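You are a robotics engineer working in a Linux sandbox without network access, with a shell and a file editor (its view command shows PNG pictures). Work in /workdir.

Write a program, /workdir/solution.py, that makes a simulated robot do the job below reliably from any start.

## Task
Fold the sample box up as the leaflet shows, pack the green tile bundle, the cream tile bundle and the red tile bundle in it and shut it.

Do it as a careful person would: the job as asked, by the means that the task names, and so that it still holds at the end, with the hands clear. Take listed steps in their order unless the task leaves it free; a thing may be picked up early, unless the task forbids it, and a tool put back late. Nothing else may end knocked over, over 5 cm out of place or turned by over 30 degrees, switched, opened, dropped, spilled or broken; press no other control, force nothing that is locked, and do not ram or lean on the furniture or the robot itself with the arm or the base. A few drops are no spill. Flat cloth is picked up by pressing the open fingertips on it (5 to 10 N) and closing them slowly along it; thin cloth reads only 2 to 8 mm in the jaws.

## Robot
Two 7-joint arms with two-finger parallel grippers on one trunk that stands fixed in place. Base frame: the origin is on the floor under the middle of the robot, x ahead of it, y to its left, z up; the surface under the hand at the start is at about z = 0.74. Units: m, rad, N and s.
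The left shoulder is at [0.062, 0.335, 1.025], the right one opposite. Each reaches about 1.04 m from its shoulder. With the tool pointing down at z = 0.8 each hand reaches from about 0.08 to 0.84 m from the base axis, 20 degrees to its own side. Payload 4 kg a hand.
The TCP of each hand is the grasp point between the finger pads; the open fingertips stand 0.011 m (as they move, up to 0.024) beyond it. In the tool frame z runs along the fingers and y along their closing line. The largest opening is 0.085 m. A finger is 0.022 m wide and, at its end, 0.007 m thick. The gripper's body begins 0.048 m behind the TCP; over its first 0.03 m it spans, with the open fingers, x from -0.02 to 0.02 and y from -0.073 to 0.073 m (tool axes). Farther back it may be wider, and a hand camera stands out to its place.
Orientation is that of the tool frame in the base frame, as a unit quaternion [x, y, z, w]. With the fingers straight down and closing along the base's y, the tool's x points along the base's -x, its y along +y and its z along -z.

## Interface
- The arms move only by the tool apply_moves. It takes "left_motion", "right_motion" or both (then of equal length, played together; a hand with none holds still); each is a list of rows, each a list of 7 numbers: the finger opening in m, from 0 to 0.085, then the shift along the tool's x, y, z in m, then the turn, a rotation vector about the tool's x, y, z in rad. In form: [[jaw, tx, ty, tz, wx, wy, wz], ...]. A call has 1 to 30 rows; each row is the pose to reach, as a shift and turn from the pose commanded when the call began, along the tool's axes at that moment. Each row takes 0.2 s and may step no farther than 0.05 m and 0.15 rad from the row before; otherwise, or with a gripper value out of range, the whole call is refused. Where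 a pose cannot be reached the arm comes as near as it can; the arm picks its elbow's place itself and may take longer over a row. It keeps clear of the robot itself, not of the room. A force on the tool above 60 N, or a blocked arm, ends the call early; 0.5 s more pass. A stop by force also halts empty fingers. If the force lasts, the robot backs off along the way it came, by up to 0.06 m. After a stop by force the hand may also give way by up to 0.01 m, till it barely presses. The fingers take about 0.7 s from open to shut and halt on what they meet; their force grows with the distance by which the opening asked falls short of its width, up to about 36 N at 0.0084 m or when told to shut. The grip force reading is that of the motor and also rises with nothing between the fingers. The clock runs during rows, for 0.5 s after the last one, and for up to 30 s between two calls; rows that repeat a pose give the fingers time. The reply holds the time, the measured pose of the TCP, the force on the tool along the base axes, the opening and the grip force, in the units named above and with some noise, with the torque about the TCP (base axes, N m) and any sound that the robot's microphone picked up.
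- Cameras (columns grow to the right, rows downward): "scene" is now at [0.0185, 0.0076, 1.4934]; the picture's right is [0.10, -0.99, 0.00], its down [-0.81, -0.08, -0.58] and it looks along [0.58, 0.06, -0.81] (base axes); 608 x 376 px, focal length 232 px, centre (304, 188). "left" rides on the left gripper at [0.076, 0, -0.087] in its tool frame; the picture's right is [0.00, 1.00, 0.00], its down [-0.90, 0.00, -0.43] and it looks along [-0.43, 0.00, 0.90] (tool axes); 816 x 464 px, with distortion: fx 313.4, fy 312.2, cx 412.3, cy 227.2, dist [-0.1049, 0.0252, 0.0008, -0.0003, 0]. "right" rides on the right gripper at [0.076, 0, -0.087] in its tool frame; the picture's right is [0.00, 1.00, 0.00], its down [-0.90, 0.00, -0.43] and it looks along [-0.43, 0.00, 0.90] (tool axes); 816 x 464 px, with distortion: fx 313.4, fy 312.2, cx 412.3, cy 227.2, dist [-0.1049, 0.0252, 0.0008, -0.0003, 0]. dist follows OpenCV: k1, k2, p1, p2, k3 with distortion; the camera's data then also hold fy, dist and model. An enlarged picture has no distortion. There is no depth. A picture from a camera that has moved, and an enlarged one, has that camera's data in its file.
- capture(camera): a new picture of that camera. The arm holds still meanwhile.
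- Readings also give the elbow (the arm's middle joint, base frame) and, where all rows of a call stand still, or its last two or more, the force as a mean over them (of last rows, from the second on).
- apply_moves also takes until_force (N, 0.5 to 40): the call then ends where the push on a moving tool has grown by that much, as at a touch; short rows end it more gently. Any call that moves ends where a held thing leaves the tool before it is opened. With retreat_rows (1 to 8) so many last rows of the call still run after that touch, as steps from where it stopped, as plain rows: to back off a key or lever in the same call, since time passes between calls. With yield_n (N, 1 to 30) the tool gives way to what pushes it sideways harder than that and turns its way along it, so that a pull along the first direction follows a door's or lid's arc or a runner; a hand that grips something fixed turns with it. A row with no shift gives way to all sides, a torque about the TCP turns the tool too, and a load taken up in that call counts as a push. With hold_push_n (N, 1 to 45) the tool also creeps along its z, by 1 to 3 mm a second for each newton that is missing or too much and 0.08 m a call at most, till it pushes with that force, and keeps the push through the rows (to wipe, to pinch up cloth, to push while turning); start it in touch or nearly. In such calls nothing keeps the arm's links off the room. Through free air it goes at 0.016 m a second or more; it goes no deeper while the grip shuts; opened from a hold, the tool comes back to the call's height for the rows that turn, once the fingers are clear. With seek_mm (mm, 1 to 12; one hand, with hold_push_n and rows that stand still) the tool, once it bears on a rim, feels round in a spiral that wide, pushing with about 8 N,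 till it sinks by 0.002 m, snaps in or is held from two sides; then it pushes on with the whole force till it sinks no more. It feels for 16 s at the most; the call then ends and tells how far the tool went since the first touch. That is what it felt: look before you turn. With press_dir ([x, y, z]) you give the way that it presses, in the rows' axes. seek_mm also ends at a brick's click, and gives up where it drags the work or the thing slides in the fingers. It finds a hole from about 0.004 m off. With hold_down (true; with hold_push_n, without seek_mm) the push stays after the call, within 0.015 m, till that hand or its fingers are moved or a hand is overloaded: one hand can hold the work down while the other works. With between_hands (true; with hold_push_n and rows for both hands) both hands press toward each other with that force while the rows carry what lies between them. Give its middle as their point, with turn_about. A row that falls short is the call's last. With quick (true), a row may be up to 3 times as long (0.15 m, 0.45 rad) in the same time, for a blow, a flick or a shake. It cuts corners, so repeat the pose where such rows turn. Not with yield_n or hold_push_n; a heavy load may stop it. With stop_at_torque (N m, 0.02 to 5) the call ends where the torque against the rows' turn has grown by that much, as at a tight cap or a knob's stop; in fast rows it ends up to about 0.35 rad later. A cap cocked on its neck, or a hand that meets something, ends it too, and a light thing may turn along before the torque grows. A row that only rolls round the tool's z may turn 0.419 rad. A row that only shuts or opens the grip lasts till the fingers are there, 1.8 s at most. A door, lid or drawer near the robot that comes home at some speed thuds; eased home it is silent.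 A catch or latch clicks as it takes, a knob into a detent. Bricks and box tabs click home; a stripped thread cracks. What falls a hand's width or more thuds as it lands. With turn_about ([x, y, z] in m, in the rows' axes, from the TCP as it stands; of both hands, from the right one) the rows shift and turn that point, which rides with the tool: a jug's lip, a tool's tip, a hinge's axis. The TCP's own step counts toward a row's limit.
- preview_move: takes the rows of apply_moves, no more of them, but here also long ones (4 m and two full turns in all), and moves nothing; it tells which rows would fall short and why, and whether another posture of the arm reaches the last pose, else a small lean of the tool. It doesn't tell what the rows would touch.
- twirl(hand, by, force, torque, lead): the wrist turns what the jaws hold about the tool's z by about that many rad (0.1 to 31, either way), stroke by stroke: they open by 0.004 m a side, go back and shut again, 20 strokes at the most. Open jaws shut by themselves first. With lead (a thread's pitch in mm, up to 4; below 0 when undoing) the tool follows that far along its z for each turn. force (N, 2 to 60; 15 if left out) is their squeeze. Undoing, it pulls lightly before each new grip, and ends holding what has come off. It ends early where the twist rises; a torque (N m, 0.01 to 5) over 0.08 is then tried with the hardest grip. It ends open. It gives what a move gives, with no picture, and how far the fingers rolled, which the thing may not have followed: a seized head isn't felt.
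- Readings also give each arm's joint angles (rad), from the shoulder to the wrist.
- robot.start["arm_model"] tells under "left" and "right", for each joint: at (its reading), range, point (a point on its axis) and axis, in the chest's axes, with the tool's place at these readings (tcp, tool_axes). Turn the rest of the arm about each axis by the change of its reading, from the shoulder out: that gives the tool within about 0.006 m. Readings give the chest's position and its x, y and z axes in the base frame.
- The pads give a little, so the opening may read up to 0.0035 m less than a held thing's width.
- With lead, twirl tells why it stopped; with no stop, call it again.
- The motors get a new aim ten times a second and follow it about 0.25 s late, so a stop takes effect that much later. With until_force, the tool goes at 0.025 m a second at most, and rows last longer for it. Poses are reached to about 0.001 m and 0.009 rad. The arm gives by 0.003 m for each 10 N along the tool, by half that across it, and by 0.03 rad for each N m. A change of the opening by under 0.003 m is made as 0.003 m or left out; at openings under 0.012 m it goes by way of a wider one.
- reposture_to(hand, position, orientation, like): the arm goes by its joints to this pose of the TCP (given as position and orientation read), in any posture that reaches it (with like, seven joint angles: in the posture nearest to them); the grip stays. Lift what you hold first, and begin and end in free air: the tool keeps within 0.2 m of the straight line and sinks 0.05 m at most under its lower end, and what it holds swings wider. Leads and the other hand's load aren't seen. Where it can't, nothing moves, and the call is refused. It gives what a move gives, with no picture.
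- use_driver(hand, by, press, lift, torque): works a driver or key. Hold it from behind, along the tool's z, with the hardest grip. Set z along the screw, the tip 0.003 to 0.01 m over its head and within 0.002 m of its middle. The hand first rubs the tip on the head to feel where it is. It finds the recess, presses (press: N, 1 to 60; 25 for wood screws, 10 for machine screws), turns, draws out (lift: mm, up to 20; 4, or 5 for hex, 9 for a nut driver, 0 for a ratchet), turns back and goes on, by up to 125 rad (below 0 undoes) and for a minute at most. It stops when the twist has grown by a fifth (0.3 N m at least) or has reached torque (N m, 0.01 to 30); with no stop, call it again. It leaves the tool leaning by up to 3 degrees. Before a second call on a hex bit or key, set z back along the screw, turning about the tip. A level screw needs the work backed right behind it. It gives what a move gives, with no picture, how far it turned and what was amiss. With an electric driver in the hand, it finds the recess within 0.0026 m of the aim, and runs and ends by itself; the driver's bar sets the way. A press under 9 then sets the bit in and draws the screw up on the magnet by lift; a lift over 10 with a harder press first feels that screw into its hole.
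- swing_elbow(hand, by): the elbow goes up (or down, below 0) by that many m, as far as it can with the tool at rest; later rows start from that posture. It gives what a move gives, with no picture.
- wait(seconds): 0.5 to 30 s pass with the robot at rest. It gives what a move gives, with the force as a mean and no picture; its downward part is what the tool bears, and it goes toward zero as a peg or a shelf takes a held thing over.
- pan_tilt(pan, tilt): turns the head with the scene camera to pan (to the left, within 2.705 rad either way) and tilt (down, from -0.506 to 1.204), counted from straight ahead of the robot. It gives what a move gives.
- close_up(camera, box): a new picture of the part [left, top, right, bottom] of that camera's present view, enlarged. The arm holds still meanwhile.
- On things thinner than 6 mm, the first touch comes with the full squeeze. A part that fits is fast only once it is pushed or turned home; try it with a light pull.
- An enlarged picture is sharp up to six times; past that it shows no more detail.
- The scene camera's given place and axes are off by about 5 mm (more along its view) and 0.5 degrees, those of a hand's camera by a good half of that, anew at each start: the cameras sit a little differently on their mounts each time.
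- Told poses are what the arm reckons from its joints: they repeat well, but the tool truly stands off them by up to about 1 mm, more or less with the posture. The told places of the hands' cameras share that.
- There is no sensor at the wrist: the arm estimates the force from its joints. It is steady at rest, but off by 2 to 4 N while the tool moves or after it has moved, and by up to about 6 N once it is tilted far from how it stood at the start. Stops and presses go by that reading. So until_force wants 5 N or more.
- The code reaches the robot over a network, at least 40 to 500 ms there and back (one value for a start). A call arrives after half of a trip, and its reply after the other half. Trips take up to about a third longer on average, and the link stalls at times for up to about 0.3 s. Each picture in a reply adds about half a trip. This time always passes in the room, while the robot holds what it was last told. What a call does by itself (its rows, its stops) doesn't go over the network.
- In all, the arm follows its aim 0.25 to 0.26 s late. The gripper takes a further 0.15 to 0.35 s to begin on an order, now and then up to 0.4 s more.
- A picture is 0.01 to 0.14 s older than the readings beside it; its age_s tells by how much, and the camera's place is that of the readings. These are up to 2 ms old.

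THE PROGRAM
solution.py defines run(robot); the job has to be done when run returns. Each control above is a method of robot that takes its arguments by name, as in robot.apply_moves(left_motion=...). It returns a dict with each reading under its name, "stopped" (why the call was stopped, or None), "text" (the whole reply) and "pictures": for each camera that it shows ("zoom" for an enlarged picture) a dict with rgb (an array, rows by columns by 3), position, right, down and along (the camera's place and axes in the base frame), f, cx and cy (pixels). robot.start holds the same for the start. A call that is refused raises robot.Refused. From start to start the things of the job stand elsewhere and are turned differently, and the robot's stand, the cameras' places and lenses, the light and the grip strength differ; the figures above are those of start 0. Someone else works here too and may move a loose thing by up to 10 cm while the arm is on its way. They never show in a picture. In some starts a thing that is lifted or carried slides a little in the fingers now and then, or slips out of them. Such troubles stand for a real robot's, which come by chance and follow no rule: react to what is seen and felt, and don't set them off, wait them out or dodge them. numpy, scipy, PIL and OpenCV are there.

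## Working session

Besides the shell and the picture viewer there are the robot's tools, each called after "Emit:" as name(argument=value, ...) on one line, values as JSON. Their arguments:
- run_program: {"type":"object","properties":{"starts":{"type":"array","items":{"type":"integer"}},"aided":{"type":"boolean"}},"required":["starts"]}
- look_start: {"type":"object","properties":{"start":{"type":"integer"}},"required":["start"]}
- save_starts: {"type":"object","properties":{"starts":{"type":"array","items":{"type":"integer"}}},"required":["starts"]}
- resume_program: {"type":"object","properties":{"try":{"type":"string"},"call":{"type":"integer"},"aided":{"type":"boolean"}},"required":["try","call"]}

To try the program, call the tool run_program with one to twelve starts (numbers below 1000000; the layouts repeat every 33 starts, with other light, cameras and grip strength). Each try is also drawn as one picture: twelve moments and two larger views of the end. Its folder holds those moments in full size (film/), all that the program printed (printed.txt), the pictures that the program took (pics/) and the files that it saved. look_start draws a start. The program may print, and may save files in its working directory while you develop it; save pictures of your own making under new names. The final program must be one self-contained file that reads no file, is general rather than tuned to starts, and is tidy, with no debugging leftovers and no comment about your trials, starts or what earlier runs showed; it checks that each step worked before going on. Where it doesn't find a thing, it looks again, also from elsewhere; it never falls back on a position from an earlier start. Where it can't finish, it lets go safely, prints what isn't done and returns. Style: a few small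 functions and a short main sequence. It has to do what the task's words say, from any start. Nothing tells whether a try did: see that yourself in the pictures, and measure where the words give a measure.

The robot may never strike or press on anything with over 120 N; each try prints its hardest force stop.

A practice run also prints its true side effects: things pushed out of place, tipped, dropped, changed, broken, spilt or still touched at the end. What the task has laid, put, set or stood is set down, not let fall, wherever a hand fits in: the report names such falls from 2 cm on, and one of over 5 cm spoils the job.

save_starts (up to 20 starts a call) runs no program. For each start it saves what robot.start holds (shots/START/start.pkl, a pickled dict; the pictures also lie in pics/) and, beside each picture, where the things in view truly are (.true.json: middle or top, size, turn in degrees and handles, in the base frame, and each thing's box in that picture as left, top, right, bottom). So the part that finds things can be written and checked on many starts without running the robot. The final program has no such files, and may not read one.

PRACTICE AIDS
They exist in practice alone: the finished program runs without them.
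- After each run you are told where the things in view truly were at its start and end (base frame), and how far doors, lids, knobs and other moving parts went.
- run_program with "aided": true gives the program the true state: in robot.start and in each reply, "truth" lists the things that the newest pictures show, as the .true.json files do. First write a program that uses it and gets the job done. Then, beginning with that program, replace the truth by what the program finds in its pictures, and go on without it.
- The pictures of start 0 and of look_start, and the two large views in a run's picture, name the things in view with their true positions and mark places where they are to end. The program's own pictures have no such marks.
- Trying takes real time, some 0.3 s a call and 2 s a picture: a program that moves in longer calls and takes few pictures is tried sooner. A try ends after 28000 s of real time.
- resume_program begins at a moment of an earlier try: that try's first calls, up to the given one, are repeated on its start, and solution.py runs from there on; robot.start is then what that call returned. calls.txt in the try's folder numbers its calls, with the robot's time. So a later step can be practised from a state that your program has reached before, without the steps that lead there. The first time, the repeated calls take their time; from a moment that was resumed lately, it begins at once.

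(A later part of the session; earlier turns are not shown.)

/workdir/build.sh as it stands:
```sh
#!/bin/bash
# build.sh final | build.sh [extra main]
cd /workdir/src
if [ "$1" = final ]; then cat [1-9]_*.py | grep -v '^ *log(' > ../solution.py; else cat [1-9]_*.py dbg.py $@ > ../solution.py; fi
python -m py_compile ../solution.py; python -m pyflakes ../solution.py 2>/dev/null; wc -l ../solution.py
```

```bash
cd /workdir; cat src/3_tiles.py
```

```text
# ---------------------------------------------------------------- Tiles


def tile_grip(hand, place, box=None):
    """The open hand round a tile; it leans back as far as it must to reach it."""
    spot = np.array([*place[:2], TABLE_Z])
    outwards = unit((spot - SHOULDER[hand]) * [1, 1, 0])
    ways = [np.array([np.cos(turn), np.sin(turn), 0]) for turn in place[2] + np.pi / 2 * np.arange(4)]
    if box and in_tray(box, place):
        from_middle = spot - box.origin
        ways = sorted(ways, key=lambda way: -abs(way @ from_middle))[:2]
        spot[2] += 2 * HALF
    ahead = max(ways, key=lambda way: way @ outwards)
    for lean in range(0, 46, 5):
        grip = Pose.of(spot + max(7, 2 + 11 * sin(lean)) * UP, ahead * sin(lean) - UP * cos(lean), ahead, 74)
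        if within_reach(hand, grip) and within_reach(hand, grip.back(90)):
            break
    return grip


def in_tray(box, place):
    return max(abs(box.local([*place[:2], 0])[:2])) < 75


def hover_over_tile(arms, table, colour, box):
    """Brings a hand over a tile and looks at it from there till it lies right under it; returns that hand."""
    for _ in range(7):
        guess = table.tiles[colour]
        hand = "left" if guess[1] > 0 else "right"
        if box and in_tray(box, guess):
            hand = min(SIDE, key=lambda name: np.linalg.norm(arms.aim[name].tip[:2] - guess[:2]))
        other, = set(SIDE) - {hand}
        if abs(arms.aim[other].tip[1]) < 590:
            step_aside(arms, other)
        above = tile_grip(hand, guess, box).back(90)
        arms.go(hand, above.raised(max(above.tip[2], arms.aim[hand].tip[2]) - TABLE_Z), above)
        place, clearness = fit_tile(arms.look(hand), colour, guess)
        log(arms, f"{colour} {place} {clearness:.2f}")
        if clearness < 0.07:
            table.survey([colour])
            continue
        table.tiles[colour] = place
        if np.linalg.norm(place[:2] - guess[:2]) < 20:
            return hand
    raise Trouble(f"can't get a good look at the {colour} tile bundle")


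def grasp_tile(arms, hand, grip):
    """Takes a tile by two opposite sides; if that fails, the hand goes back up, open."""
    arms.go(hand, grip.back(70), grip.back(25))
    if not arms.go(hand, grip, until_force=12):
        closed = Pose(grip.tip, grip.axes, 38)
        arms.go(hand, Pose(grip.tip, grip.axes, 56), closed, closed, closed, closed)
        log(arms, f"grasped {arms.width(hand):.1f}")
        if abs(arms.width(hand) - TILE + 1) < 4:
            return True
    arms.go(hand, *[arms.aim[hand].opened(grip.jaw)] * 3, grip.back(90))
    return False


def set_down(arms, hand, goal):
    """Lowers a held tile till it stands, lets go of it and rises."""
    arms.go(hand, goal.moved(-2 * UP), until_force=10, carrying=True)
    free = arms.measured(hand)
    arms.go(hand, *[Pose(free.tip + UP, free.axes, TILE + 10)] * 4)
    lift_clear(arms, hand, height=97)


def carry_tile(arms, hand, goal, box):
    """Carries a tile low over the table, and higher over the box, and sets it down; returns where it was left."""
    start = arms.aim[hand]

    def at(share):
        tip = start.tip + share * (goal.tip - start.tip)
        a, b, _ = box.local(tip) if box else (np.inf, 0, 0)
        lift = np.interp(max(abs(a) - 83, abs(b - 121) - 209), [50, 90], [64, 26])
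        return Pose(tip + lift * UP, goal.axes, goal.jaw)

    way = [at(share) for share in np.linspace(0, 1, 2 + int(np.linalg.norm(goal.tip - start.tip) / 25))]
    if arms.go(hand, Pose(way[0].tip, start.axes, start.jaw), *way, goal.moved(24 * UP), step=26, carrying=True):
        log(arms, f"carry stopped {arms.width(hand):.1f}")
        arms.wait(1)
        goal = arms.aim[hand].moved(UP * (goal.tip[2] - arms.aim[hand].tip[2]))
    if arms.width(hand) > TILE - 5:
        set_down(arms, hand, goal)
    else:
        lift_clear(arms, hand, height=97)
    return np.array([*goal.tip[:2], np.arctan2(goal.axes[1, 1], goal.axes[0, 1])])


def move_tile(arms, table, colour, is_placed, destination, box=None):
    """Moves a tile till it is seen to lie well; destination gives the hand's pose for setting it down."""
    for _ in range(7):
        hand = hover_over_tile(arms, table, colour, box)
        if is_placed(table.tiles[colour]):
            return
        grip = tile_grip(hand, table.tiles[colour], box)
        goal = destination(hand, Pose(grip.tip, grip.axes, 38))
        if grasp_tile(arms, hand, grip):
            table.tiles[colour] = carry_tile(arms, hand, goal, box)
    raise Trouble(f"the {colour} tile bundle could not be moved")


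def parking(table, colour, hand, grip, room):
    """The grip at the nearest free spot that is easy to reach and has enough room."""
    others = [place[:2] for name, place in table.tiles.items() if name != colour]
    spots = [np.array([x, y * SIDE[hand]]) for x in np.arange(table.edge + 70, 730, 15) for y in range(200, 560, 15)]
    for spot in sorted(spots, key=lambda spot: np.linalg.norm(spot - grip.tip[:2])):
        if (within_reach(hand, Pose([*spot, TABLE_Z + 150], TOOL_DOWN, 0)) and table.map.is_flat(spot)
                and all(np.linalg.norm(spot - other) > 105 for other in others) and room(spot) > 15):
            return Pose([*spot, grip.tip[2]], grip.axes, grip.jaw)
    raise Trouble(f"there is no free spot for the {colour} tile bundle")


def work_room(box, spot):
    """How far a tile at a spot is outside the room that the hands need round the box."""
    a, b, _ = box.local([*spot[:2], 0])
    return min(outside_blank(box, spot) - 68, max(abs(a) - 112, abs(b - 75) - 475))


def outside_blank(box, spot):
    return -cv2.pointPolygonTest(OUTLINE[:, :2].astype(np.float32), box.local([*spot[:2], 0])[:2].tolist(), True)


def clear_tiles(arms, table, path):
    """Parks the tiles that lie on the blank's path or in the hands' way; returns whether there were any."""
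    def room(spot):
        return min(work_room(path[-1], spot), *[outside_blank(box, spot) - 48 for box in path])

    in_the_way = [colour for colour in TILES if room(table.tiles[colour]) < 0]
    for colour in in_the_way:
        move_tile(arms, table, colour, lambda place: room(place) > 0,
                  lambda hand, grip: parking(table, colour, hand, grip, room))
    return bool(in_the_way)


def pack_tile(arms, table, box, colour):
    """Packs a tile: two lie side by side and the third behind them, clear of where the wings and flap come down."""
    def is_packed(place):
        a, b, _ = box.local([*place[:2], 0])
        turn = place[2] - box.place[2]
        return max(abs(a), abs(b - 2)) + TILE / 2 * (abs(np.cos(turn)) + abs(np.sin(turn))) < 70

    def destination(hand, grip):
        if grip.axes[2, 2] > -0.999:
            return parking(table, colour, hand, grip, lambda spot: work_room(box, spot))
        crosswise = B if hand == hands(box)[0] else -B
        spot, camera = {"green": ((30, -19), A), "cream": ((-30, -19), A), "red": ((0, 39), crosswise)}[colour]
        return box.pose([*spot, 7 + 2 * HALF], camera=camera, jaw=grip.jaw)

    move_tile(arms, table, colour, is_packed, destination, box)


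def pack_tiles(arms, table, box):
    table.survey(TILES)
    for colour in TILES:
        pack_tile(arms, table, box, colour)
    step_aside(arms, *SIDE)


# ---------------------------------------------------------------- Bringing the blank to the table's edge


def corner_fingers(box, sides, edge, gap=0.0, lift=0.0):
    """A fingertip in a corner at each end of the blank, on its far (1) or near (-1) side."""
    poses = {}
    for hand, side, (a, b), end in zip(hands(box), sides, ((85.5, -153), (80, 305)), (-1, 1)):
        lean = 16 if side > 0 else 0
        spot = np.array([side * (a + lean / 20 + gap), b + end * gap, 6.5 * sin(lean) + lift])
        spot[2] += np.interp(box.point(spot)[0] - edge, [20, 35], [1.3, -0.7])
        poses[hand] = box.pose(spot, A * sin(lean) - UP * cos(lean), -end * B)
    return poses


def next_slide(box, goal, edge):
    """Where to slide the blank next, and from which sides: away from the back, square to the edge, up to the edge."""
    turn = abs(goal.place[2] - box.place[2])
    if turn < 0.05 and abs(goal.place[1] - box.place[1]) < 15:
        return goal, (1, 1) if box.place[0] > goal.place[0] - 10 else (-1, -1)
    front_x, middle_x, lid_x = box.point([(-85, -153, 0), (0, 70, 0), (-80, 305, 0)])[:, 0]
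    spare = min(front_x, lid_x) - edge - 50
    if spare > 30:
        return box.shifted(-spare * A), (1, 1)
    x = max(goal.place[0] + 20, middle_x - 90 * turn)
    return Frame(x, *goal.place[1:]), (1, -1) if front_x > lid_x else (-1, 1)


def between(start, goal):
    return [Frame(*(start.place + share * (goal.place - start.place))) for share in np.linspace(0, 1, 11)]


def slide_path(box, goal, edge):
    path = [box]
    while not np.allclose(path[-1].place, goal.place) and len(path) < 50:
        path += between(path[-1], next_slide(path[-1], goal, edge)[0])
    return path + [goal]


def slide_blank(arms, start, goal, sides, edge):
    def through(*places, **options):
        poses = [corner_fingers(box, sides, edge, gap, lift) for box, gap, lift in places]
        arms.move({hand: [pose[hand] for pose in poses] for hand in SIDE}, **options)

    through((start, 15, 90), (start, 15, 9))
    through((start, 15, 0), (start, 0, 0), step=6)
    through(*[(box, 0, 0) for box in between(start, goal)], step=8)
    through((goal, 6, 1), (goal, 8, 70), step=25)
    log(arms, f"slid {sides} {goal.place}")


def look_at_blank(arms, guess, sides, edge):
    """Looks at both ends of the blank with the hands; returns its place (or None) and that of the table's edge."""
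    lift_clear(arms, *SIDE)
    arms.move({hand: [pose] for hand, pose in corner_fingers(guess, sides, edge, 15, 125).items()})
    pictures = [arms.look(hand) for hand in SIDE]
    box, share = fit_blank(pictures, guess)
    near_edge = table_edge(pictures)
    log(arms, f"blank {box.place[:2]} {np.degrees(box.place[2]):.1f} {share:.2f} edge {near_edge}")
    in_place = share > 0.6 and np.linalg.norm(box.origin - guess.origin) < 45
    return box if in_place else None, near_edge if near_edge and abs(near_edge - edge) < 30 else edge


def lay_out_blank(arms, table):
    """Lays the blank along the table's edge with one side over it, so that a finger can get under that side."""
    box = reached = None
    for _ in range(14):
        box = box or table.survey(TILES, blank_wanted=True)
        goal = reached or Frame(table.edge + 90, -70 * box.lid_side, np.pi / 2 * box.lid_side)
        if clear_tiles(arms, table, slide_path(box, goal, table.edge)):
            box = None
            continue
        box, table.edge = look_at_blank(arms, box, next_slide(box, goal, table.edge)[1], table.edge)
        if box and reached and np.all(abs(box.place - reached.place) < [9, 9, 0.025]):
            return reached
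        reached = None
        if box:
            goal = Frame(table.edge + 90, *goal.place[1:])
            target, sides = next_slide(box, goal, table.edge)
            slide_blank(arms, box, target, sides, table.edge)
            box, reached = target, goal if target is goal else None
    raise Trouble("the flat box could not be brought to the table's edge")
```

```bash
cd /workdir; cat src/4_fold.py; cat src/dbg.py
```

```text
# ---------------------------------------------------------------- Folding the tray


def ramp(box, out, edge, angle):
    """A slanting finger whose flank carries a panel's edge, and whose tip pushes the panel once that is steep."""
    slant, lean = (0.42, 0.42) if out @ A < 0 else (0.2, 0.62)
    along = unit(-slant * out - lean * B - UP)
    flank = unit(-out - along * np.dot(-out, along))
    tip = edge - 16 * rising(out, max(angle, 90 - np.degrees(np.arctan(slant)))) - 2.5 * rising(out, angle)
    return box.pose(tip - 11 * flank, along, A)


def side_ramp(box, side, angle):
    out = side * A
    return ramp(box, out, out * SIDE_HINGE + 50 * B + HALF * UP + WALL * rising(out, angle), angle)


def start_far_side(arms, box):
    """Holds the far side down and lifts the rest of the blank, so that the far side stays raised a little."""
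    front, back = hands(box)

    def lifting(angle):
        hinge = A * SIDE_HINGE + 50 * B + HALF * UP + 2 * SIDE_HINGE * rising(-A, angle)
        return ramp(box, -A, hinge + WALL * rising(-A, 1.27 * angle), 1.27 * angle)

    press(arms, front, box, (104, -30, 2 * HALF), camera=unit(A - 0.5 * B))
    ready = lifting(0).moved(box.axes @ (-16 * A))
    arms.go(back, ready.raised(100), ready)
    box = box.shifted(A * (feel(arms, back, lifting(0).moved(box.axes @ (-6 * A)), box.axes @ A, 26) - 3.5))
    arms.go(back, *map(lifting, np.arange(2.5, 56, 2.5)))
    log(arms, "up")
    arms.wait(4)
    arms.go(back, *map(lifting, np.arange(52, 7, -4)), lifting(4).moved(box.axes @ (-8 * A)), ready.moved(box.axes @ (-6 * A)))
    release(arms, front)
    log(arms, "far side started")
    return box


def fold_side(arms, box, side):
    """Folds a side far over and holds it there a while, since card springs back by about two fifths."""
    back = hands(box)[1]
    start, over = (0, 158) if side < 0 else (14, 162)
    first = side_ramp(box, side, start)
    ready = first.moved(box.axes @ (20 * side * A))
    if side > 0:
        arms.go(back, ready.raised(110), ready.raised(30))
    arms.go(back, ready)
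    if side < 0:
        box = box.shifted(A * (feel(arms, back, first.moved(box.axes @ (-6 * A)), box.axes @ A, 28) - 3.5))
    arms.go(back, side_ramp(box, side, start), step=6)
    arms.go(back, *[side_ramp(box, side, angle) for angle in np.linspace(start + 4, over, 36)])
    log(arms, "over")
    arms.wait(12)
    arms.go(back, *[side_ramp(box, side, angle) for angle in range(150, 69, -10)],
            side_ramp(box, side, 70).moved(box.axes @ (6 * side * A)))
    lift_clear(arms, back)
    log(arms, "side")
    return box


def fold_sides(arms, box):
    """Stands both sides up; returns the box's place as the finger felt it."""
    front = hands(box)[0]
    box = start_far_side(arms, box)
    press(arms, front, box, (0, -50, 2 * HALF), camera=unit(A - 0.5 * B))
    box = fold_side(arms, box, -1)
    fold_side(arms, box, 1)
    release(arms, front, 110)
    arms.go(front, box.pose([0, -160, 110]))
    return box


def side_grip(box, side, angle=90.0):
    up = rising(side * A, angle)
    return box.pose(side * SIDE_HINGE * A + 50 * B + 18 * up, unit(-0.25 * B - up), B)


def hold_side(arms, box, side):
    """Takes a side between the fingers, which keeps it upright and holds the box."""
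    back = hands(box)[1]
    grip = side_grip(box, side)
    around = grip.opened(44).moved(box.axes @ (2 * side * A))
    arms.go(back, around.raised(100), around)
    pinch(arms, back, grip, "side")
    arms.go(back, grip.moved(-2 * UP))


def fold_ear(arms, box, side, end):
    """Pushes an ear at the front (-1) or back (1) round past its place."""
    hand = hands(box)[end > 0]
    out, ahead = side * A, end * B

    def pushing(angle, away=0.0):
        along = ahead * cos(angle) - out * sin(angle)
        normal = out * cos(angle) + ahead * sin(angle)
        half = 11 * abs(normal @ A) + 10 * abs(normal @ B) + HALF
        hinge = out * SIDE_HINGE + ahead * EAR_HINGE
        return box.pose(hinge + 38 * along + (half + away) * normal + 18 * UP, unit(-0.35 * ahead - UP), A)

    arms.go(hand, pushing(-35, 8).raised(100), pushing(-35, 8))
    arms.go(hand, *map(pushing, np.linspace(-25, 150, 17)))
    arms.wait(10)
    log(arms, "ear over")
    arms.go(hand, *map(pushing, range(135, 79, -15)), pushing(70, 6))
    lift_clear(arms, hand, height=100)
    log(arms, "ear")


def fold_front_ears(arms, box):
    """Turns both front ears in; the near side stays held."""
    hold_side(arms, box, 1)
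    fold_ear(arms, box, 1, -1)
    let_go(arms, hands(box)[1])
    hold_side(arms, box, -1)
    fold_ear(arms, box, -1, -1)


def scooping(box, end, length, angle, lift=0.0, a=0.0):
    """A flat-lying finger under the free edge of the panels that reach out from one end of the floor."""
    out = end * B
    along, top = -rising(out, 30), rising(out, 120)
    edge = a * A + out * END_HINGE + lift * UP + length * rising(out, angle)
    return box.pose(edge - 17 * rising(out, max(angle, 30)) + 7 * along - 12.5 * top, along, A)


def swing_up(arms, box, end, length, held, height, a):
    """One hand lifts the box till the other gets under an end of it, sets it down, and the other swings that end up."""
    hand, holder = hands(box)[::-1] if end > 0 else hands(box)
    arms.go(holder, held, held.moved(height * UP), step=8)
    log(arms, "lifted")
    under = scooping(box, end, length, 0, 44, a)
    ready = under.moved(box.axes @ (45 * end * B))
    arms.go(hand, ready.raised(110), ready)
    arms.go(hand, under, step=10)
    lifts = np.linspace(44, -2, 11)
    angles = np.degrees(np.arcsin((44 - lifts) / length))
    arms.move({holder: [held.moved(np.interp(lift, [-2, 44], [-2, height]) * UP) for lift in lifts],
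               hand: [scooping(box, end, length, angle, lift, a) for angle, lift in zip(angles, lifts)]})
    log(arms, "lowered")
    arms.go(hand, *[scooping(box, end, length, angle, 0, a * min(1, (86 - angle) / 40))
                    for angle in np.linspace(angles[-1], 86, 24)])
    log(arms, "raised")


def straddling(box, inner, tilt, jaw):
    """The hand leaning back over the front wall, with its inner fingertip at a point (b, z)."""
    across = B * cos(tilt) + UP * sin(tilt)
    return box.pose(np.r_[0, inner] - across * jaw / 2, B * sin(tilt) - UP * cos(tilt), A, jaw)


def roll_over(arms, box):
    """One finger backs the front wall while the other rolls the inner wall over the ears and down."""
    front = hands(box)[0]
    arms.go(front, *[straddling(box, (-89 + 34 * sin(a), 54 + 23 * cos(a)), 58 - a / 6, min(47, 15 + 0.7 * a))
                     for a in range(0, 91, 15)], step=4)
    log(arms, "top")
    for droop in range(10, 61, 10):
        reach = np.interp(droop, [20, 60], [26, 42])
        inner = (np.array([0, -79.6, 52.5]) + reach * rising(B, -droop) + HALF * rising(B, 90 - droop))[1:]
        tilt = np.interp(droop, [0, 60], [42, 0])
        arms.go(front, straddling(box, inner, tilt, (inner[0] + 87.9) / cos(tilt)), step=4)
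    log(arms, "drooped")


def lock_front(arms, box):
    """Squeezes the inner wall against the front wall and presses its tabs into their slots, till they click."""
    front = hands(box)[0]
    for jaw, z in ((30, 7), (26, 7), (22, 7.5), (18, 8), (14, 8.5), (11, 8.5), (0, 8)):
        arms.go(front, straddling(box, (max(jaw, 10) / 2 + jaw / 2 - 87.9, z), 0, jaw), step=4)
    log(arms, f"squeezed {arms.width(front):.1f}")
    let_go(arms, front, 40, 72)
    log(arms, "free")
    press(arms, front, box, (0, -82, WALL + 2 * HALF), depth=9)
    log(arms, "pressed")
    release(arms, front, 72)
    if not arms.clicks:
        raise Trouble("the front wall's tabs have not clicked into their slots")


def fold_front(arms, box):
    swing_up(arms, box, -1, 106.5, side_grip(box, -1, 82), 64, -45)
    arms.go(hands(box)[1], side_grip(box, -1).moved(-2 * UP), turn=0.06)
    roll_over(arms, box)
    lock_front(arms, box)


def fold_back(arms, box):
    """Holds the box by its front wall, turns the back ears in and raises the back wall with the lid."""
    front, back = hands(box)
    hold = box.pose([0, -83, 20])
    arms.go(front, hold.opened(40).raised(70), hold.opened(40))
    pinch(arms, front, hold, "front wall", 9.6)
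    let_go(arms, back)
    fold_ear(arms, box, 1, 1)
    fold_ear(arms, box, -1, 1)
    length = WALL + LID + FLAP
    swing_up(arms, box, 1, length, hold, 60, 0)
    arms.go(back, scooping(box, 1, length, 90))
    arms.wait(10)
    arms.go(back, *[scooping(box, 1, length, angle) for angle in range(86, 29, -4)], scooping(box, 1, length + 43, 25))
    log(arms, "back wall")


# ---------------------------------------------------------------- Folding and shutting the lid

LID_REST = 33.0


def on_lid(slope, distance):
    """A point on the middle line of the back wall and lid, when both rise at one slope; distance is from the lid's hinge."""
    return END_HINGE * B + HALF * UP + (WALL + distance) * rising(B, slope)


def wing_way(side, slope, angle):
    return side * A * cos(angle) + rising(B, slope + 90) * sin(angle)


def twist(arms, hand, what, there, back):
    """Pinches a panel of the lid, turns it through some grips, and eases it back through others."""
    arms.go(hand, there[0].opened(OPEN).back(100), there[0].opened(OPEN), step=30)
    pinch(arms, hand, there[0], what)
    arms.go(hand, *there)
    arms.wait(3)
    free = back[-1].opened(26)
    arms.go(hand, *back, free, free, free, free, free.back(100))
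    log(arms, what)


def crease_wing(arms, box, side):
    def grip(angle):
        out = wing_way(side, LID_REST, angle)
        return box.pose(on_lid(LID_REST, 127) + side * WING_HINGE * A + 30 * out, -rising(B, LID_REST), side * out)

    twist(arms, hands(box)[1], "wing", [*map(grip, np.linspace(0, 90, 13))], [*map(grip, np.linspace(85, 55, 5))])


def crease_flap(arms, box):
    """Folds the flap and lays the lid down with it. The flap is left springy: it is what keeps the lid shut."""
    def grip(slope, angle):
        out = rising(B, slope + angle)
        return box.pose(on_lid(slope, LID) + 18 * out, -out, A)

    twist(arms, hands(box)[1], "flap", [grip(*step) for step in np.linspace((LID_REST, 0), (0, 100), 15)],
          [grip(0, angle) for angle in np.linspace(95, 60, 5)])


def overfold_wing(arms, box, side):
    """Presses a wing over onto the lid, so that it stands upright by itself afterwards."""
    back = hands(box)[1]
    out = side * A

    def pushing(angle):
        edge = on_lid(0, 95) + out * WING_HINGE + (WING - 2) * rising(out, angle)
        return box.pose(edge - 14 * rising(out, max(angle, 90)) + 11 * out, unit(-0.15 * B - UP), A)

    ready = pushing(40).moved(box.axes @ (12 * out))
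    arms.go(back, ready.raised(100), ready)
    arms.go(back, *map(pushing, np.linspace(44, 160, 28)))
    log(arms, "over")
    arms.wait(12)
    arms.go(back, *map(pushing, range(150, 69, -10)), pushing(70).moved(box.axes @ (6 * out)))
    lift_clear(arms, back)
    log(arms, "wing")


def fold_lid_edges(arms, box):
    front = hands(box)[0]
    crease_wing(arms, box, 1)
    crease_wing(arms, box, -1)
    crease_flap(arms, box)
    let_go(arms, front)
    press(arms, front, box, on_lid(0, 14) + 4 * UP, along=unit(0.55 * B - UP), depth=10)
    overfold_wing(arms, box, 1)
    overfold_wing(arms, box, -1)
    release(arms, front, 110)


def touching(box, spot, normal):
    """The front hand, lying low, with its fingertips on a face."""
    along, top = -rising(-B, 35), rising(-B, 125)
    return box.pose(spot + 6.5 * abs(normal @ top) * normal, along, A)


def front_stop(box):
    return touching(box, 45 * UP - (END_HINGE + HALF) * B, -B)


def flap_push(box, lid, angle):
    normal = rising(B, lid + angle)
    hinge = on_lid(90, 0) + LID * rising(B, 90 + lid)
    return touching(box, hinge + np.interp(angle, [60, 100], [30, 24]) * rising(B, 90 + lid + angle) + HALF * normal, normal)


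def lid_push(box, lid, wall=90.0, distance=60.0, jaw=72.0):
    """One finger on the lid; as the lid comes down, the other one comes to stand behind the back wall."""
    normal = rising(B, wall + lid - 90)
    spot = on_lid(wall, 0) + distance * rising(B, wall + lid) + HALF * normal
    span = spot - (on_lid(wall, 0) + HALF * B - 12 * UP)
    slope = max(30, np.degrees(np.arctan2(-span[1], span[2])))
    top, jaw = rising(B, slope + 90), min(jaw, np.linalg.norm(span))
    return box.pose(spot + max(0, -6.5 * normal @ top) * normal - jaw / 2 * top, -rising(B, slope), A, jaw)


def raise_lid(arms, box):
    """Lifts the lid by a wing, so that it stays high enough for a finger to get under it."""
    back = hands(box)[1]
    side = 1 if box.origin[0] < 460 else -1

    def grip(slope):
        along, out = rising(B, slope), wing_way(side, slope, 95)
        return box.pose(on_lid(slope, 85) + side * WING_HINGE * A + 22 * out, -along * cos(42) - out * sin(42), out)

    arms.go(back, grip(0).opened(36).raised(120), grip(0).opened(36))
    pinch(arms, back, grip(0), "wing")
    arms.go(back, *map(grip, range(4, 81, 4)))
    arms.wait(10)
    free = grip(32).opened(24)
    arms.go(back, *map(grip, range(76, 31, -4)), free, free, free, free, free.moved(90 * UP))
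    log(arms, "lid raised")


def swing_lid_over(arms, box):
    """Pushes the lid up and over till the wings have started down between the sides."""
    back = hands(box)[1]
    ready = scooping(box, 1, 275, 9)
    arms.go(back, ready.raised(260), ready, *[scooping(box, 1, 216, angle) for angle in range(12, 77, 4)])
    log(arms, "lid up")
    arms.go(back, *[lid_push(box, 0, *step) for step in np.linspace((79, 140, 0), (90, 60, 72), 9)],
            *[lid_push(box, lid) for lid in range(3, 58, 3)])
    log(arms, "lid over")


def tuck_flap(arms, box):
    """Bends the flap back with one hand while the other lowers the lid, till the flap is behind the front wall."""
    front, back = hands(box)
    arms.go(front, front_stop(box).back(15), flap_push(box, 64, 40).back(30))
    arms.go(back, *[lid_push(box, lid) for lid in (60, 63, 66)])
    arms.go(front, *[flap_push(box, 64, angle) for angle in np.linspace(45, 116, 16)])
    log(arms, "flap bent")
    lids = (67, 70, 72, 74, 75, 76)
    arms.move({back: [lid_push(box, lid + 2) for lid in lids], front: [flap_push(box, lid, 116) for lid in lids]})
    log(arms, "flap in")
    arms.go(front, *[flap_push(box, 76, angle) for angle in (108, 100, 90, 80)], flap_push(box, 76, 80).back(15),
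            front_stop(box).back(15), front_stop(box))


def press_lid_home(arms, box):
    """Presses the lid level; if something holds it up, eases it back and returns False."""
    back = hands(box)[1]
    for lids in ((81, 83, 85), (87, 89, 91, 93)):
        arms.go(back, *[lid_push(box, lid) for lid in lids])
        log(arms, f"lid {lids[-1]} short {arms.measured(back).tip[2] - arms.aim[back].tip[2]:.1f}")
        if arms.measured(back).tip[2] - arms.aim[back].tip[2] > 4.5:
            arms.go(back, *[lid_push(box, lid) for lid in range(lids[-1], 56, -3)])
            return False
    arms.wait(10)
    return True


def shut_lid(arms, box):
    front, back = hands(box)
    arms.go(front, front_stop(box).back(20).raised(110), front_stop(box).back(20))
    arms.go(front, front_stop(box), step=8)
    raise_lid(arms, box)
    swing_lid_over(arms, box)
    for _ in range(3):
        tuck_flap(arms, box)
        if press_lid_home(arms, box):
            break
    else:
        raise Trouble("the lid does not go down")
    arms.go(back, arms.aim[back].moved(box.axes @ (4 * B + 20 * UP)), step=4)
    arms.go(front, front_stop(box).back(60))
    step_aside(arms, *SIDE)
    log(arms, f"shut, slope {lid_slope(arms.look('scene'), box)}")
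    if lid_slope(arms.look("scene"), box) > 10:
        raise Trouble("the lid has not stayed shut")


# ---------------------------------------------------------------- The job


def give_up(arms):
    """Sets down or lets go of whatever the hands hold and lifts them clear."""
    for hand in SIDE:
        try:
            if arms.aim[hand].jaw < TILE - 5 < arms.width(hand):
                set_down(arms, hand, arms.aim[hand].raised(7))
            else:
                let_go(arms, hand, max(30.0, arms.aim[hand].jaw), 200)
        except (Trouble, arms.robot.Refused) as trouble:
            print(f"The {hand} hand could not be taken clear: {trouble}")


def run(robot):
    arms = Arms(robot)
    left_to_do = ["folding the box", "packing the tile bundles", "shutting the lid"]
    try:
        table = Table(arms)
        box = fold_sides(arms, lay_out_blank(arms, table))
        fold_front_ears(arms, box)
        fold_front(arms, box)
        fold_back(arms, box)
        fold_lid_edges(arms, box)
        left_to_do.pop(0)
        pack_tiles(arms, table, box)
        left_to_do.pop(0)
        shut_lid(arms, box)
        print("The box is folded, packed and shut.")
    except (Trouble, robot.Refused) as trouble:
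        give_up(arms)
        print(f"Stopped because {trouble}. Not done: {', '.join(left_to_do)}.")


np.set_printoptions(precision=1, suppress=True, linewidth=200)
SH={'right side':'RS','left side':'LS','front wall':'FW','wall top':'WT','inner wall':'IW','back wall':'BW','lid':'LID','lid flap':'FL','right lid wing':'RW','left lid wing':'LW','right front ear':'RFE','left front ear':'LFE','right back ear':'RBE','left back ear':'LBE'}
LAST={}
def truth(r): return {t['name'].replace('sample box ',''):t for t in r.get('truth',[])}
def notes(r):
    keys=('time_s','left_','right_','chest','head','left joints','right joints')
    return ' | '.join(l for l in r['text'].split('\n') if not l.startswith(keys))
def log(arms,tag):
    r=arms.reply
    if tag is False:
        if 'heard' in r['text']: print('   ~',round(r['time_s']),notes(r)[:100])
        return
    if tag is None: print('   !',round(r['time_s']),notes(r)[:200]); return
    T=truth(r); s=f"{r['time_s']:.0f} {tag}:"
    for k,t in sorted(T.items()):
        if 'now' in t and abs(t['now']-LAST.get(k,0))>1.6: s+=f" {SH[k]}={t['now']:.0f}"; LAST[k]=t['now']
    if 'sample box' in T:
        b=T['sample box']; p=np.array([1000*b['centre'][0],1000*b['centre'][1],(b['yaw']+270)%360-180,b['tilt']])
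        if np.abs(p-LAST.get('box',0)).max()>1.4: s+=f" @{p.astype(int)}"; LAST['box']=p
    for n in TILES:
        if n+' tile bundle' in T:
            p=1000*np.array(T[n+' tile bundle']['centre'])
            if np.abs(p-LAST.get(n,0)).max()>3: s+=f" {n}@{p.astype(int)}"; LAST[n]=p
    F=[np.linalg.norm(r[h+'_force']) for h in SIDE]
    if max(F)>7: s+=f" F{F[0]:.0f}/{F[1]:.0f}"
    print(s)
```

```bash
cd /workdir; ./build.sh
```

```text
1178 ../solution.py
```

Emit:
run_program(starts=[7], aided=true)

```text
start 7: the program ran to its end; ended at 332 s after 145 calls; force stops 0; side effects: none; picture: runs/035_start7/film.png
truly, at the start (base frame, m): sample box middle [0.57, 0.118, 0.741], turned 177.0 degrees; green tile bundle middle [0.436, 0.445, 0.749], turned -169.0 degrees; sample box inside top [0.57, 0.116, 0.743], turned 177.0 degrees; cream tile bundle middle [0.699, 0.339, 0.749], turned 15.0 degrees; red tile bundle middle [0.713, -0.296, 0.749], turned 161.0 degrees; sample box lid middle [0.558, -0.101, 0.741], turned to 0.0 degrees (shut 90.0, open 0.0); sample box right lid wing middle [0.461, -0.099, 0.741], turned to 0.0 degrees (shut 90.0, open 0.0); sample box lid flap middle [0.552, -0.204, 0.741], turned to 0.0 degrees (shut 90.0, open 0.0); sample box left lid wing middle [0.654, -0.11, 0.741], turned to 0.0 degrees (shut 90.0, open 0.0); sample box back wall middle [0.564, 0.006, 0.741], turned to -0.0 degrees (shut 90.0, open 0.0); sample box right back ear middle [0.457, 0.012, 0.741], turned to 0.0 degrees (shut 90.0, open 0.0); sample box left back ear middle [0.671, 0.0, 0.741], turned to 0.0 degrees (shut 90.0, open 0.0); sample box inner wall middle [0.579, 0.287, 0.741], turned to -0.0 degrees (shut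 90.0, open 0.0); sample box right front ear middle [0.469, 0.236, 0.741], turned to -0.0 degrees (shut 90.0, open 0.0); sample box wall top middle [0.578, 0.259, 0.741], turned to -0.0 degrees (shut 90.0, open 0.0); sample box front wall middle [0.576, 0.23, 0.741], turned to -0.0 degrees (shut 90.0, open 0.0)
truly, at the end (base frame, m): sample box middle [0.471, 0.073, 0.741], turned -180.0 degrees; green tile bundle middle [0.457, 0.501, 0.749], turned -150.0 degrees; sample box inside top [0.471, 0.071, 0.743], turned -180.0 degrees; cream tile bundle middle [0.699, 0.339, 0.749], turned 15.0 degrees; red tile bundle middle [0.713, -0.296, 0.749], turned 161.0 degrees; sample box inner wall middle [0.47, 0.174, 0.796], turned to 48.5 degrees (shut 90.0, open 0.0); sample box wall top middle [0.47, 0.196, 0.78], turned to 57.2 degrees (shut 90.0, open 0.0); sample box left front ear middle [0.524, 0.157, 0.769], turned to 88.6 degrees (shut 90.0, open 0.0); sample box right front ear middle [0.417, 0.158, 0.768], turned to 85.4 degrees (shut 90.0, open 0.0); sample box right back ear middle [0.383, -0.038, 0.767], turned to -13.0 degrees (shut 90.0, open 0.0); sample box right side middle [0.389, 0.073, 0.767], turned to 87.8 degrees (shut 90.0, open 0.0); sample box front wall middle [0.47, 0.178, 0.759], turned to 43.5 degrees (shut 90.0, open 0.0); sample box left side middle [0.554, 0.074, 0.767], turned to 87.0 degrees (shut 90.0, open 0.0); sample box back wall middle [0.472, -0.039, 0.742], turned to 0.9 degrees (shut 90.0, open 0.0); sample box left back ear middle [0.56, -0.038, 0.767], turned to -12.0 degrees (shut 90.0, open 0.0); sample box right lid wing middle [0.375, -0.15, 0.742], turned to 0.0 degrees (shut 90.0, open 0.0)
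truly, parts that move: sample box lid turns from 90 (shut) to 0 (open) degrees: 0 at the start, -1.1 to 0.3 on the way, -1.1 at the end; sample box right lid wing turns from 90 (shut) to 0 (open) degrees: 0 at the start, 0 to 0 on the way, 0 at the end; sample box lid flap turns from 90 (shut) to 0 (open) degrees: 0 at the start, 0 to 0 on the way, 0 at the end; sample box left lid wing turns from 90 (shut) to 0 (open) degrees: 0 at the start, 0 to 1.4 on the way, 1.3 at the end; sample box back wall turns from 90 (shut) to 0 (open) degrees: -0 at the start, -0 to 15.4 on the way, 0.9 at the end; sample box right back ear turns from 90 (shut) to 0 (open) degrees: 0 at the start, -27.9 to 0 on the way, -13 at the end; sample box left back ear turns from 90 (shut) to 0 (open) degrees: 0 at the start, -26.7 to 0.1 on the way, -12 at the end; sample box inner wall turns from 90 (shut) to 0 (open) degrees: -0 at the start, -0 to 92.4 on the way, 48.5 at the end
20 survey edge 388.0 [577.9 117.4  -1.6] {'green': array([443. , 447.2,   0.2]), 'cream': array([708.5, 341.5,   0.2]), 'red': array([ 725.5, -299.2,    1.2])}: @[570 118 -93   0] green@[436 445 749] cream@[699 339 749] red@[ 713 -296  749]
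24 green [436.8 446.5   0.2] 0.22:
29 grasped 38.5: green@[438 353 749]
32 green [452.5 406.    0.9] 0.00:
37 survey edge 388.0 None {'green': array([445.2, 353.2,   0.5]), 'cream': array([708.5, 341.5,   0.2]), 'red': array([ 725.5, -299.2,    1.2])}:
41 green [437.5 354.    0.5] 0.16:
46 grasped 48.1:
56 green [456.5 503.    0.5] 0.19: green@[457 501 749]
60 survey edge 388.0 [578.  117.4  -1.6] {'green': array([463. , 503.2,   0.5]), 'cream': array([708.8, 341. ,   0.2]), 'red': array([ 726. , -299. ,    1.2])}:
66 blank [567.8 115.8] -93.6 0.99 edge 371.0:
76 slid (1, 1) [520.1 118.8  -1.6]: @[521 122 -93   0]
80 blank [520.2 119.1] -93.1 0.99 edge 377.0:
89 slid (1, -1) [511.5  70.   -1.6]: @[513  70 -90   0]
92 blank [510.9  67.8] -90.4 0.99 edge None:
103 slid (1, 1) [467.   70.   -1.6]: @[469  72 -89   0]
105 blank [466.5  70.5] -89.8 0.99 edge None:
121 felt 6.5: F16/5
127 up: BW=15 FW=2 LFE=2 LS=54 RS=8 @[505  75 -92  56] F20/2
138 far side started: BW=1 LS=22 RS=1 @[471  73 -90   0]
147 felt 4.5: F20/5
156 over: FW=0 RBE=-17 RFE=-17 RS=143 F19/20
174 side: RBE=-13 RFE=-13 RS=88 F19/2
189 over: LBE=-13 LFE=-13 LS=141 F19/17
206 side: LS=87 F21/2
220 pinched side 2.9: LS=90
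238 ear over: LFE=149
242 ear: LFE=89
251 pinched side 2.9: LS=87 RS=90
269 ear over: RFE=144
272 ear: RFE=85
275 lifted: RS=63 @[465  73 -90  19]
282 lowered: FW=16 IW=7 RS=82 WT=8 @[470  73 -90   1]
288 raised: FW=85 IW=3 RFE=89 WT=4 @[472  71 -91   1]
293 top: FW=91 IW=11 LFE=94 RS=90 WT=76 F5/7
   ! 302 stopped in row 2 (left hand): the held thing left the tool; the commanded pose is now the measured one
303 drooped: IW=47 LFE=90 LS=90 WT=98
313 squeezed 17.7: IW=92 LS=88 WT=77 @[471  74 -90   0]
317 free: FW=52 IW=49 WT=57
321 pressed: FW=38 IW=53 LFE=92 WT=71 @[471  72 -90   0] F16/5
   ! 323 stopped in row 4 (left hand): the held thing left the tool; the commanded pose is now the measured one
Stopped because the front wall's tabs have not clicked into their slots. Not done: folding the box, packing the tile bundles, shutting the lid.
```

```bash
cd /workdir; ls dev; grep -n "def roll_over" -A60 dev/fold.py | head -120; grep -l "click" runs/*/printed.txt
```

```text
b.sh
base.py
chk.py
core.py
dbg.py
e1.py
e2.py
e3.py
e4.py
fake.py
fold.py
layouts.py
lid.py
m1.py
m2.py
m3.py
m4.py
m5.py
m6.py
see.py
t1.py
t2.py
t3.py
util.py
v.py
runs/030_start7/printed.txt
runs/035_start7/printed.txt
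```

```bash
cd /workdir; sed -n 115,150p runs/035_start7/calls.txt | cut -c1-200
```

```text
115 277.1 s apply_moves
116 278.9 s apply_moves
117 281.9 s apply_moves
118 287.5 s apply_moves
119 288.9 s apply_moves
120 292.8 s apply_moves
121 294.0 s apply_moves
122 295.5 s apply_moves
123 296.9 s apply_moves
124 298.6 s apply_moves
125 300.2 s apply_moves
126 302.1 s apply_moves
127 303.1 s apply_moves
128 304.5 s apply_moves
129 306.0 s apply_moves
130 307.5 s apply_moves
131 309.2 s apply_moves
132 310.7 s apply_moves
133 312.2 s apply_moves
134 313.2 s apply_moves
135 315.4 s apply_moves
136 317.3 s apply_moves
137 319.0 s apply_moves
138 320.8 s apply_moves
139 322.6 s apply_moves
140 324.2 s apply_moves
141 325.2 s apply_moves
142 327.1 s apply_moves
143 328.5 s apply_moves
144 330.5 s apply_moves
145 332.3 s apply_moves
```

```bash
cd /workdir; cat dev/fold.py | sed -n '/straddl/,$p' | head -120; cat runs/030_start7/printed.txt | head -60; cat dev/m2.py | head -60
```

```text
def straddling(box, inner, tilt, jaw):
    """The hand leaning back over the front wall, with its inner fingertip at a point (b, z)."""
    across = B * cos(tilt) + UP * sin(tilt)
    return box.pose(np.r_[0, inner] - across * jaw / 2, B * sin(tilt) - UP * cos(tilt), A, jaw)


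def scooping(box, end, length, angle, lift=0.0, a=0.0):
    """A flat-lying finger under the free edge of the panels that reach out from one end of the floor."""
    out = end * B
    along, top = -rising(out, 30), rising(out, 120)
    edge = a * A + out * END_HINGE + lift * UP + length * rising(out, angle)
    return box.pose(edge - 17 * rising(out, max(angle, 30)) + 7 * along - 12.5 * top, along, A)


def swing_up(arms, box, end, length, held, height, a):
    """One hand lifts the box till the other gets under an end of it, sets it down, and the other swings that end up."""
    hand, holder = hands(box)[::-1] if end > 0 else hands(box)
    arms.go(holder, held, held.moved(height * UP), step=8)
    log(arms, 'lifted')
    under = scooping(box, end, length, 0, 44, a)
    ready = under.moved(box.axes @ (45 * end * B))
    arms.go(hand, ready.raised(110), ready)
    arms.go(hand, under, step=10)
    lifts = np.linspace(44, -2, 11)
    angles = np.degrees(np.arcsin((44 - lifts) / length))
    arms.move({holder: [held.moved(np.interp(lift, [-2, 44], [-2, height]) * UP) for lift in lifts],
               hand: [scooping(box, end, length, angle, lift, a) for angle, lift in zip(angles, lifts)]})
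    log(arms, 'lowered')
    arms.go(hand, *[scooping(box, end, length, angle, 0, a * min(1, (86 - angle) / 40)) for angle in np.linspace(angles[-1], 86, 24)])
    log(arms, 'raised')


def fold_front(arms, box):
    """Raises the front wall and rolls the inner wall over it, till its tabs are in their slots."""
    front, back = hands(box)
    swing_up(arms, box, -1, 106.5, side_grip(box, -1, 82), 64, -45)
    arms.go(back, side_grip(box, -1).moved(-2 * UP), turn=0.06)
    for part in (range(0, 31, 15), range(45, 91, 15)):
        arms.go(front, *[straddling(box, (-89 + 34 * sin(a), 54 + 23 * cos(a)), 58 - a / 6, min(47, 15 + 0.7 * a)) for a in part], step=4)
        log(arms, 'top')
    for droop in range(10, 61, 10):
        reach = np.interp(droop, [20, 60], [26, 42])
        inner = np.array([-79.6, 52.5]) + reach * np.array([cos(droop), -sin(droop)]) + HALF * np.array([sin(droop), cos(droop)])
        tilt = np.interp(droop, [0, 60], [42, 0])
        arms.go(front, straddling(box, inner, tilt, (inner[0] + 87.9) / cos(tilt)), step=4)
        if droop % 30 == 0: log(arms, f"droop{droop} w{arms.width(front):.1f}")
    for jaw, z in ((30, 7), (26, 7), (22, 7.5), (18, 8), (14, 8.5), (11, 8.5), (0, 8)):
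        arms.go(front, straddling(box, (max(jaw, 10) / 2 + jaw / 2 - 87.9, z), 0, jaw), step=4)
        log(arms, f"jaw{jaw} w{arms.width(front):.1f} g{arms.reply[front + '_grip_force']:.0f}")
    return arms.aim[front]


def raise_back(arms, box, hold):
    front, back = hands(box)
    swing_up(arms, box, 1, 257.5, hold, 60, 0)
    arms.go(back, scooping(box, 1, 257.5, 90))
    arms.wait(10)
    log(arms, 'held')
    arms.go(back, *[scooping(box, 1, 257.5, a) for a in range(86, 29, -4)], scooping(box, 1, 300, 25))
    log(arms, 'let go')
    arms.wait(15)
    log(arms, 'later')
235 press 54 at [  0.7 -82.4  54. ]: FW=90 IW=98 LBE=-13 LFE=90 LS=90 RBE=-23 RFE=90 RS=90 WT=81 @(480,70,-90.3) Fl[ 0 -1  2] Fr[ 1 -1  4] [heard: click, click]
236 press 51 at [  0.5 -82.5  53.8]: FW=90 IW=98 LBE=-13 LFE=90 LS=90 RBE=-23 RFE=90 RS=90 WT=81 @(480,70,-90.3) Fl[0 0 6] Fr[ 1 -1  3]
237 press 48 at [  0.6 -81.8  53.6]: FW=90 IW=98 LBE=-13 LFE=90 LS=90 RBE=-23 RFE=90 RS=90 WT=81 @(480,70,-90.3) Fl[-2  1 12] Fr[1 0 3]
238 press 45 at [  0.6 -81.2  53.2]: FW=90 IW=93 LBE=-13 LFE=90 LS=90 RBE=-23 RFE=90 RS=90 WT=86 @(480,70,-90.3) Fl[-5  2 16] Fr[ 1 -2  4]
240 free: FW=90 IW=93 LBE=-13 LFE=90 LS=90 RBE=-23 RFE=90 RS=90 WT=86 @(480,70,-90.0) Fl[ 0 -1  0] Fr[ 0 -1  3]
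247 held 9.6: FW=90 IW=94 LBE=-13 LS=90 RBE=-23 RS=90 WT=86 @(480,70,-90.0) Fl[2 0 1] Fr[1 0 0]
266 ear over: LBE=145 LS=90 RBE=-23 RS=90 @(481,70,-89.8) Fl[0 0 0] Fr[ 0 -1  1]
269 ear: LBE=86 LS=90 RS=90 @(481,70,-90.0) Fl[ 0 -2  0] Fr[-1  0  0]
286 ear over: LBE=86 LS=90 RBE=143 RS=90 @(481,70,-90.0) Fl[-1  0  1] Fr[ 3  1 -1]
289 ear: LBE=86 LS=90 RBE=84 RS=90 @(481,70,-90.0) Fl[0 0 0] Fr[2 0 2]
291 lifted: BW=-2 LBE=86 LS=90 RBE=84 RS=90 @(481,70,-90.0) Fl[ 0 -1  0] Fr[1 0 1]
299 lowered: LS=90 LID=5 RS=90 @(481,70,-89.9) Fl[-3  0  4] Fr[ 1 -1  0]
304 raised: LS=90 LID=12 FL=2 RS=90 @(482,70,-89.9) tilt 1 Fl[-2  0  5] Fr[ 1 -1  1]
316 held: LS=90 LID=10 FL=2 RS=90 @(482,70,-89.9) tilt 1 Fl[-2  0  5] Fr[ 2 -1  2]
320 let go: LBE=86 LS=90 RBE=86 RS=90 @(481,70,-89.9) Fl[0 0 2] Fr[2 0 2]
336 later: LBE=86 LS=90 RBE=85 RS=90 @(481,70,-89.9) Fl[0 0 1] Fr[2 0 2]
def run(robot):
    arms=Arms(robot); box=true_frame(robot.start); front,back=hands(box)
    goal=Frame(388+90,-70*box.lid_side,box.lid_side*np.pi/2)
    mid=Frame(box.place[0],*goal.place[1:])
    slide_blank(arms,box,mid,(1,-1))
    slide_blank(arms,mid,goal,(1,1))
    box=fold_sides(arms,goal); print(box.place); log(arms,'end')
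    T=truth(arms.reply)
    if min(T['left side']['now'],T['right side']['now'])<60: return
    hold_side(arms,box,1); fold_ear(arms,box,1,-1,142); let_go(arms,back)
    grip=hold_side(arms,box,-1); fold_ear(arms,box,-1,-1,142)
    hold=fold_front(arms,box,grip)
    if arms.width(front)>14: return
    let_go(arms,front,40,60); log(arms,'free'); arms.go(front,hold.opened(40)); arms.go(front,hold.opened(20),hold,hold,hold)
    let_go(arms,back)
    fold_ear(arms,box,1,1,146); fold_ear(arms,box,-1,1,146)
    raise_back(arms,box,hold)
```

```bash
cd /workdir; cat runs/029_start7/printed.txt | cut -c1-220 | tail -40; cat dev/m3.py | head -30; ls runs/035_start7/film
```

```text
182 ear over: LFE=82 LS=88 RFE=143 RS=90 @(481,70,-90.0) Fl[-1  0  0] Fr[ 1 -1  7]
185 ear: LFE=82 LS=88 RFE=84 RS=90 @(481,70,-90.0) Fl[ 0 -1 -1] Fr[ 1 -1  6]
188 lifted: LFE=82 LS=87 RFE=84 RS=64 @(476,71,-89.7) tilt 18 Fl[ 0  0 -1] Fr[ 0 -1 -1]
195 lowered: FW=16 IW=7 LFE=82 LS=87 RFE=84 RS=82 WT=8 @(480,70,-90.3) Fl[-2  0 -4] Fr[ 1 -2  9]
201 raised: FW=84 IW=3 LFE=89 LS=83 RFE=88 RS=82 WT=4 @(481,69,-90.7) Fl[-2  0 -3] Fr[ 0 -1  9]
204 top: FW=91 IW=12 LFE=91 LS=83 RFE=91 RS=90 WT=18 @(481,69,-90.7) Fl[0 3 0] Fr[ 0 -2  9]
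207 top: FW=91 IW=10 LFE=98 LS=87 RFE=94 RS=90 WT=75 @(481,69,-90.7) Fl[-1  3  3] Fr[ 0 -2  9]
211 droop30 w38.0: FW=89 IW=14 LFE=92 LS=90 RFE=90 RS=90 WT=97 @(481,69,-90.5) Fl[-1  0  4] Fr[ 0 -2  9]
215 droop60 w30.7: FW=90 IW=48 LFE=90 LS=90 RFE=90 RS=90 WT=98 @(481,70,-90.5) Fl[-1  0  6] Fr[ 0 -2  9]
217 jaw30 w30.7 g2: FW=90 IW=55 LFE=90 LS=90 RFE=90 RS=90 WT=98 @(481,70,-90.3) Fl[ 1 -1  4] Fr[ 0 -2  9]
   ! 220 stopped in row 1 (left hand): the held thing left the tool; the commanded pose is now the measured one
221 jaw26 w26.8 g2: FW=89 IW=63 LFE=90 LS=90 RFE=90 RS=90 WT=96 @(480,70,-90.0) Fl[-1  0 -1] Fr[0 0 3]
222 jaw22 w25.2 g9: FW=89 IW=65 LFE=90 LS=90 RFE=90 RS=90 WT=95 @(480,71,-89.7) Fl[-2 -3 -1] Fr[1 1 3]
224 jaw18 w23.1 g13: FW=89 IW=74 LFE=90 LS=90 RFE=90 RS=90 WT=89 @(481,72,-89.5) Fl[-2 -4 -1] Fr[1 1 3]
225 jaw14 w19.5 g12: FW=89 IW=87 LFE=90 LS=90 RFE=90 RS=90 WT=80 @(481,72,-89.3) Fl[-1 -4 -1] Fr[1 2 4]
227 jaw11 w14.0 g7: FW=89 IW=103 LFE=90 LS=90 RFE=90 RS=90 WT=71 @(481,72,-89.7) Fl[-1 -3 -1] Fr[1 3 4]
228 jaw0 w9.1 g22: FW=90 IW=110 LFE=90 LS=90 RFE=90 RS=90 WT=71 @(481,71,-89.8) Fl[1 0 4] Fr[2 2 3]
232 free: FW=90 IW=100 LFE=90 LS=90 RFE=90 RS=90 WT=79 @(480,70,-90.3) Fl[-1  1 -2] Fr[0 0 4]
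def run(robot):
    arms=Arms(robot); box=Frame(480.6,70,-np.pi/2); front,back=hands(box); HIDE.update(['LBE','RBE'])
    arms.aim[back]=arms.measured(back,0); arms.aim[front]=arms.measured(front,0)
    arms.go(back,side_grip(box,-1).moved(-2*UP))
    fold_ear(arms,box,-1,-1,148)
    hold=fold_front(arms,box)
    let_go(arms,front,40,70); log(arms,'free')
    if truth(arms.reply)['inner wall']['now']<85 or truth(arms.reply)['wall top']['now']<80: return
    hold=box.pose([0,-83,20]); HIDE.clear(); HIDE.update(['FW','WT','IW','LFE','RFE'])
    arms.go(front,hold.opened(40)); arms.go(front,hold.opened(20),hold,hold,hold)
    let_go(arms,back); log(arms,'held')
    fold_ear(arms,box,1,1,150); fold_ear(arms,box,-1,1,146)
    raise_back(arms,box,hold)
00_0s.png
01_20s.png
02_37s.png
03_49s.png
04_71s.png
05_90s.png
06_117s.png
07_142s.png
08_189s.png
09_228s.png
10_287s.png
11_332s.png
```

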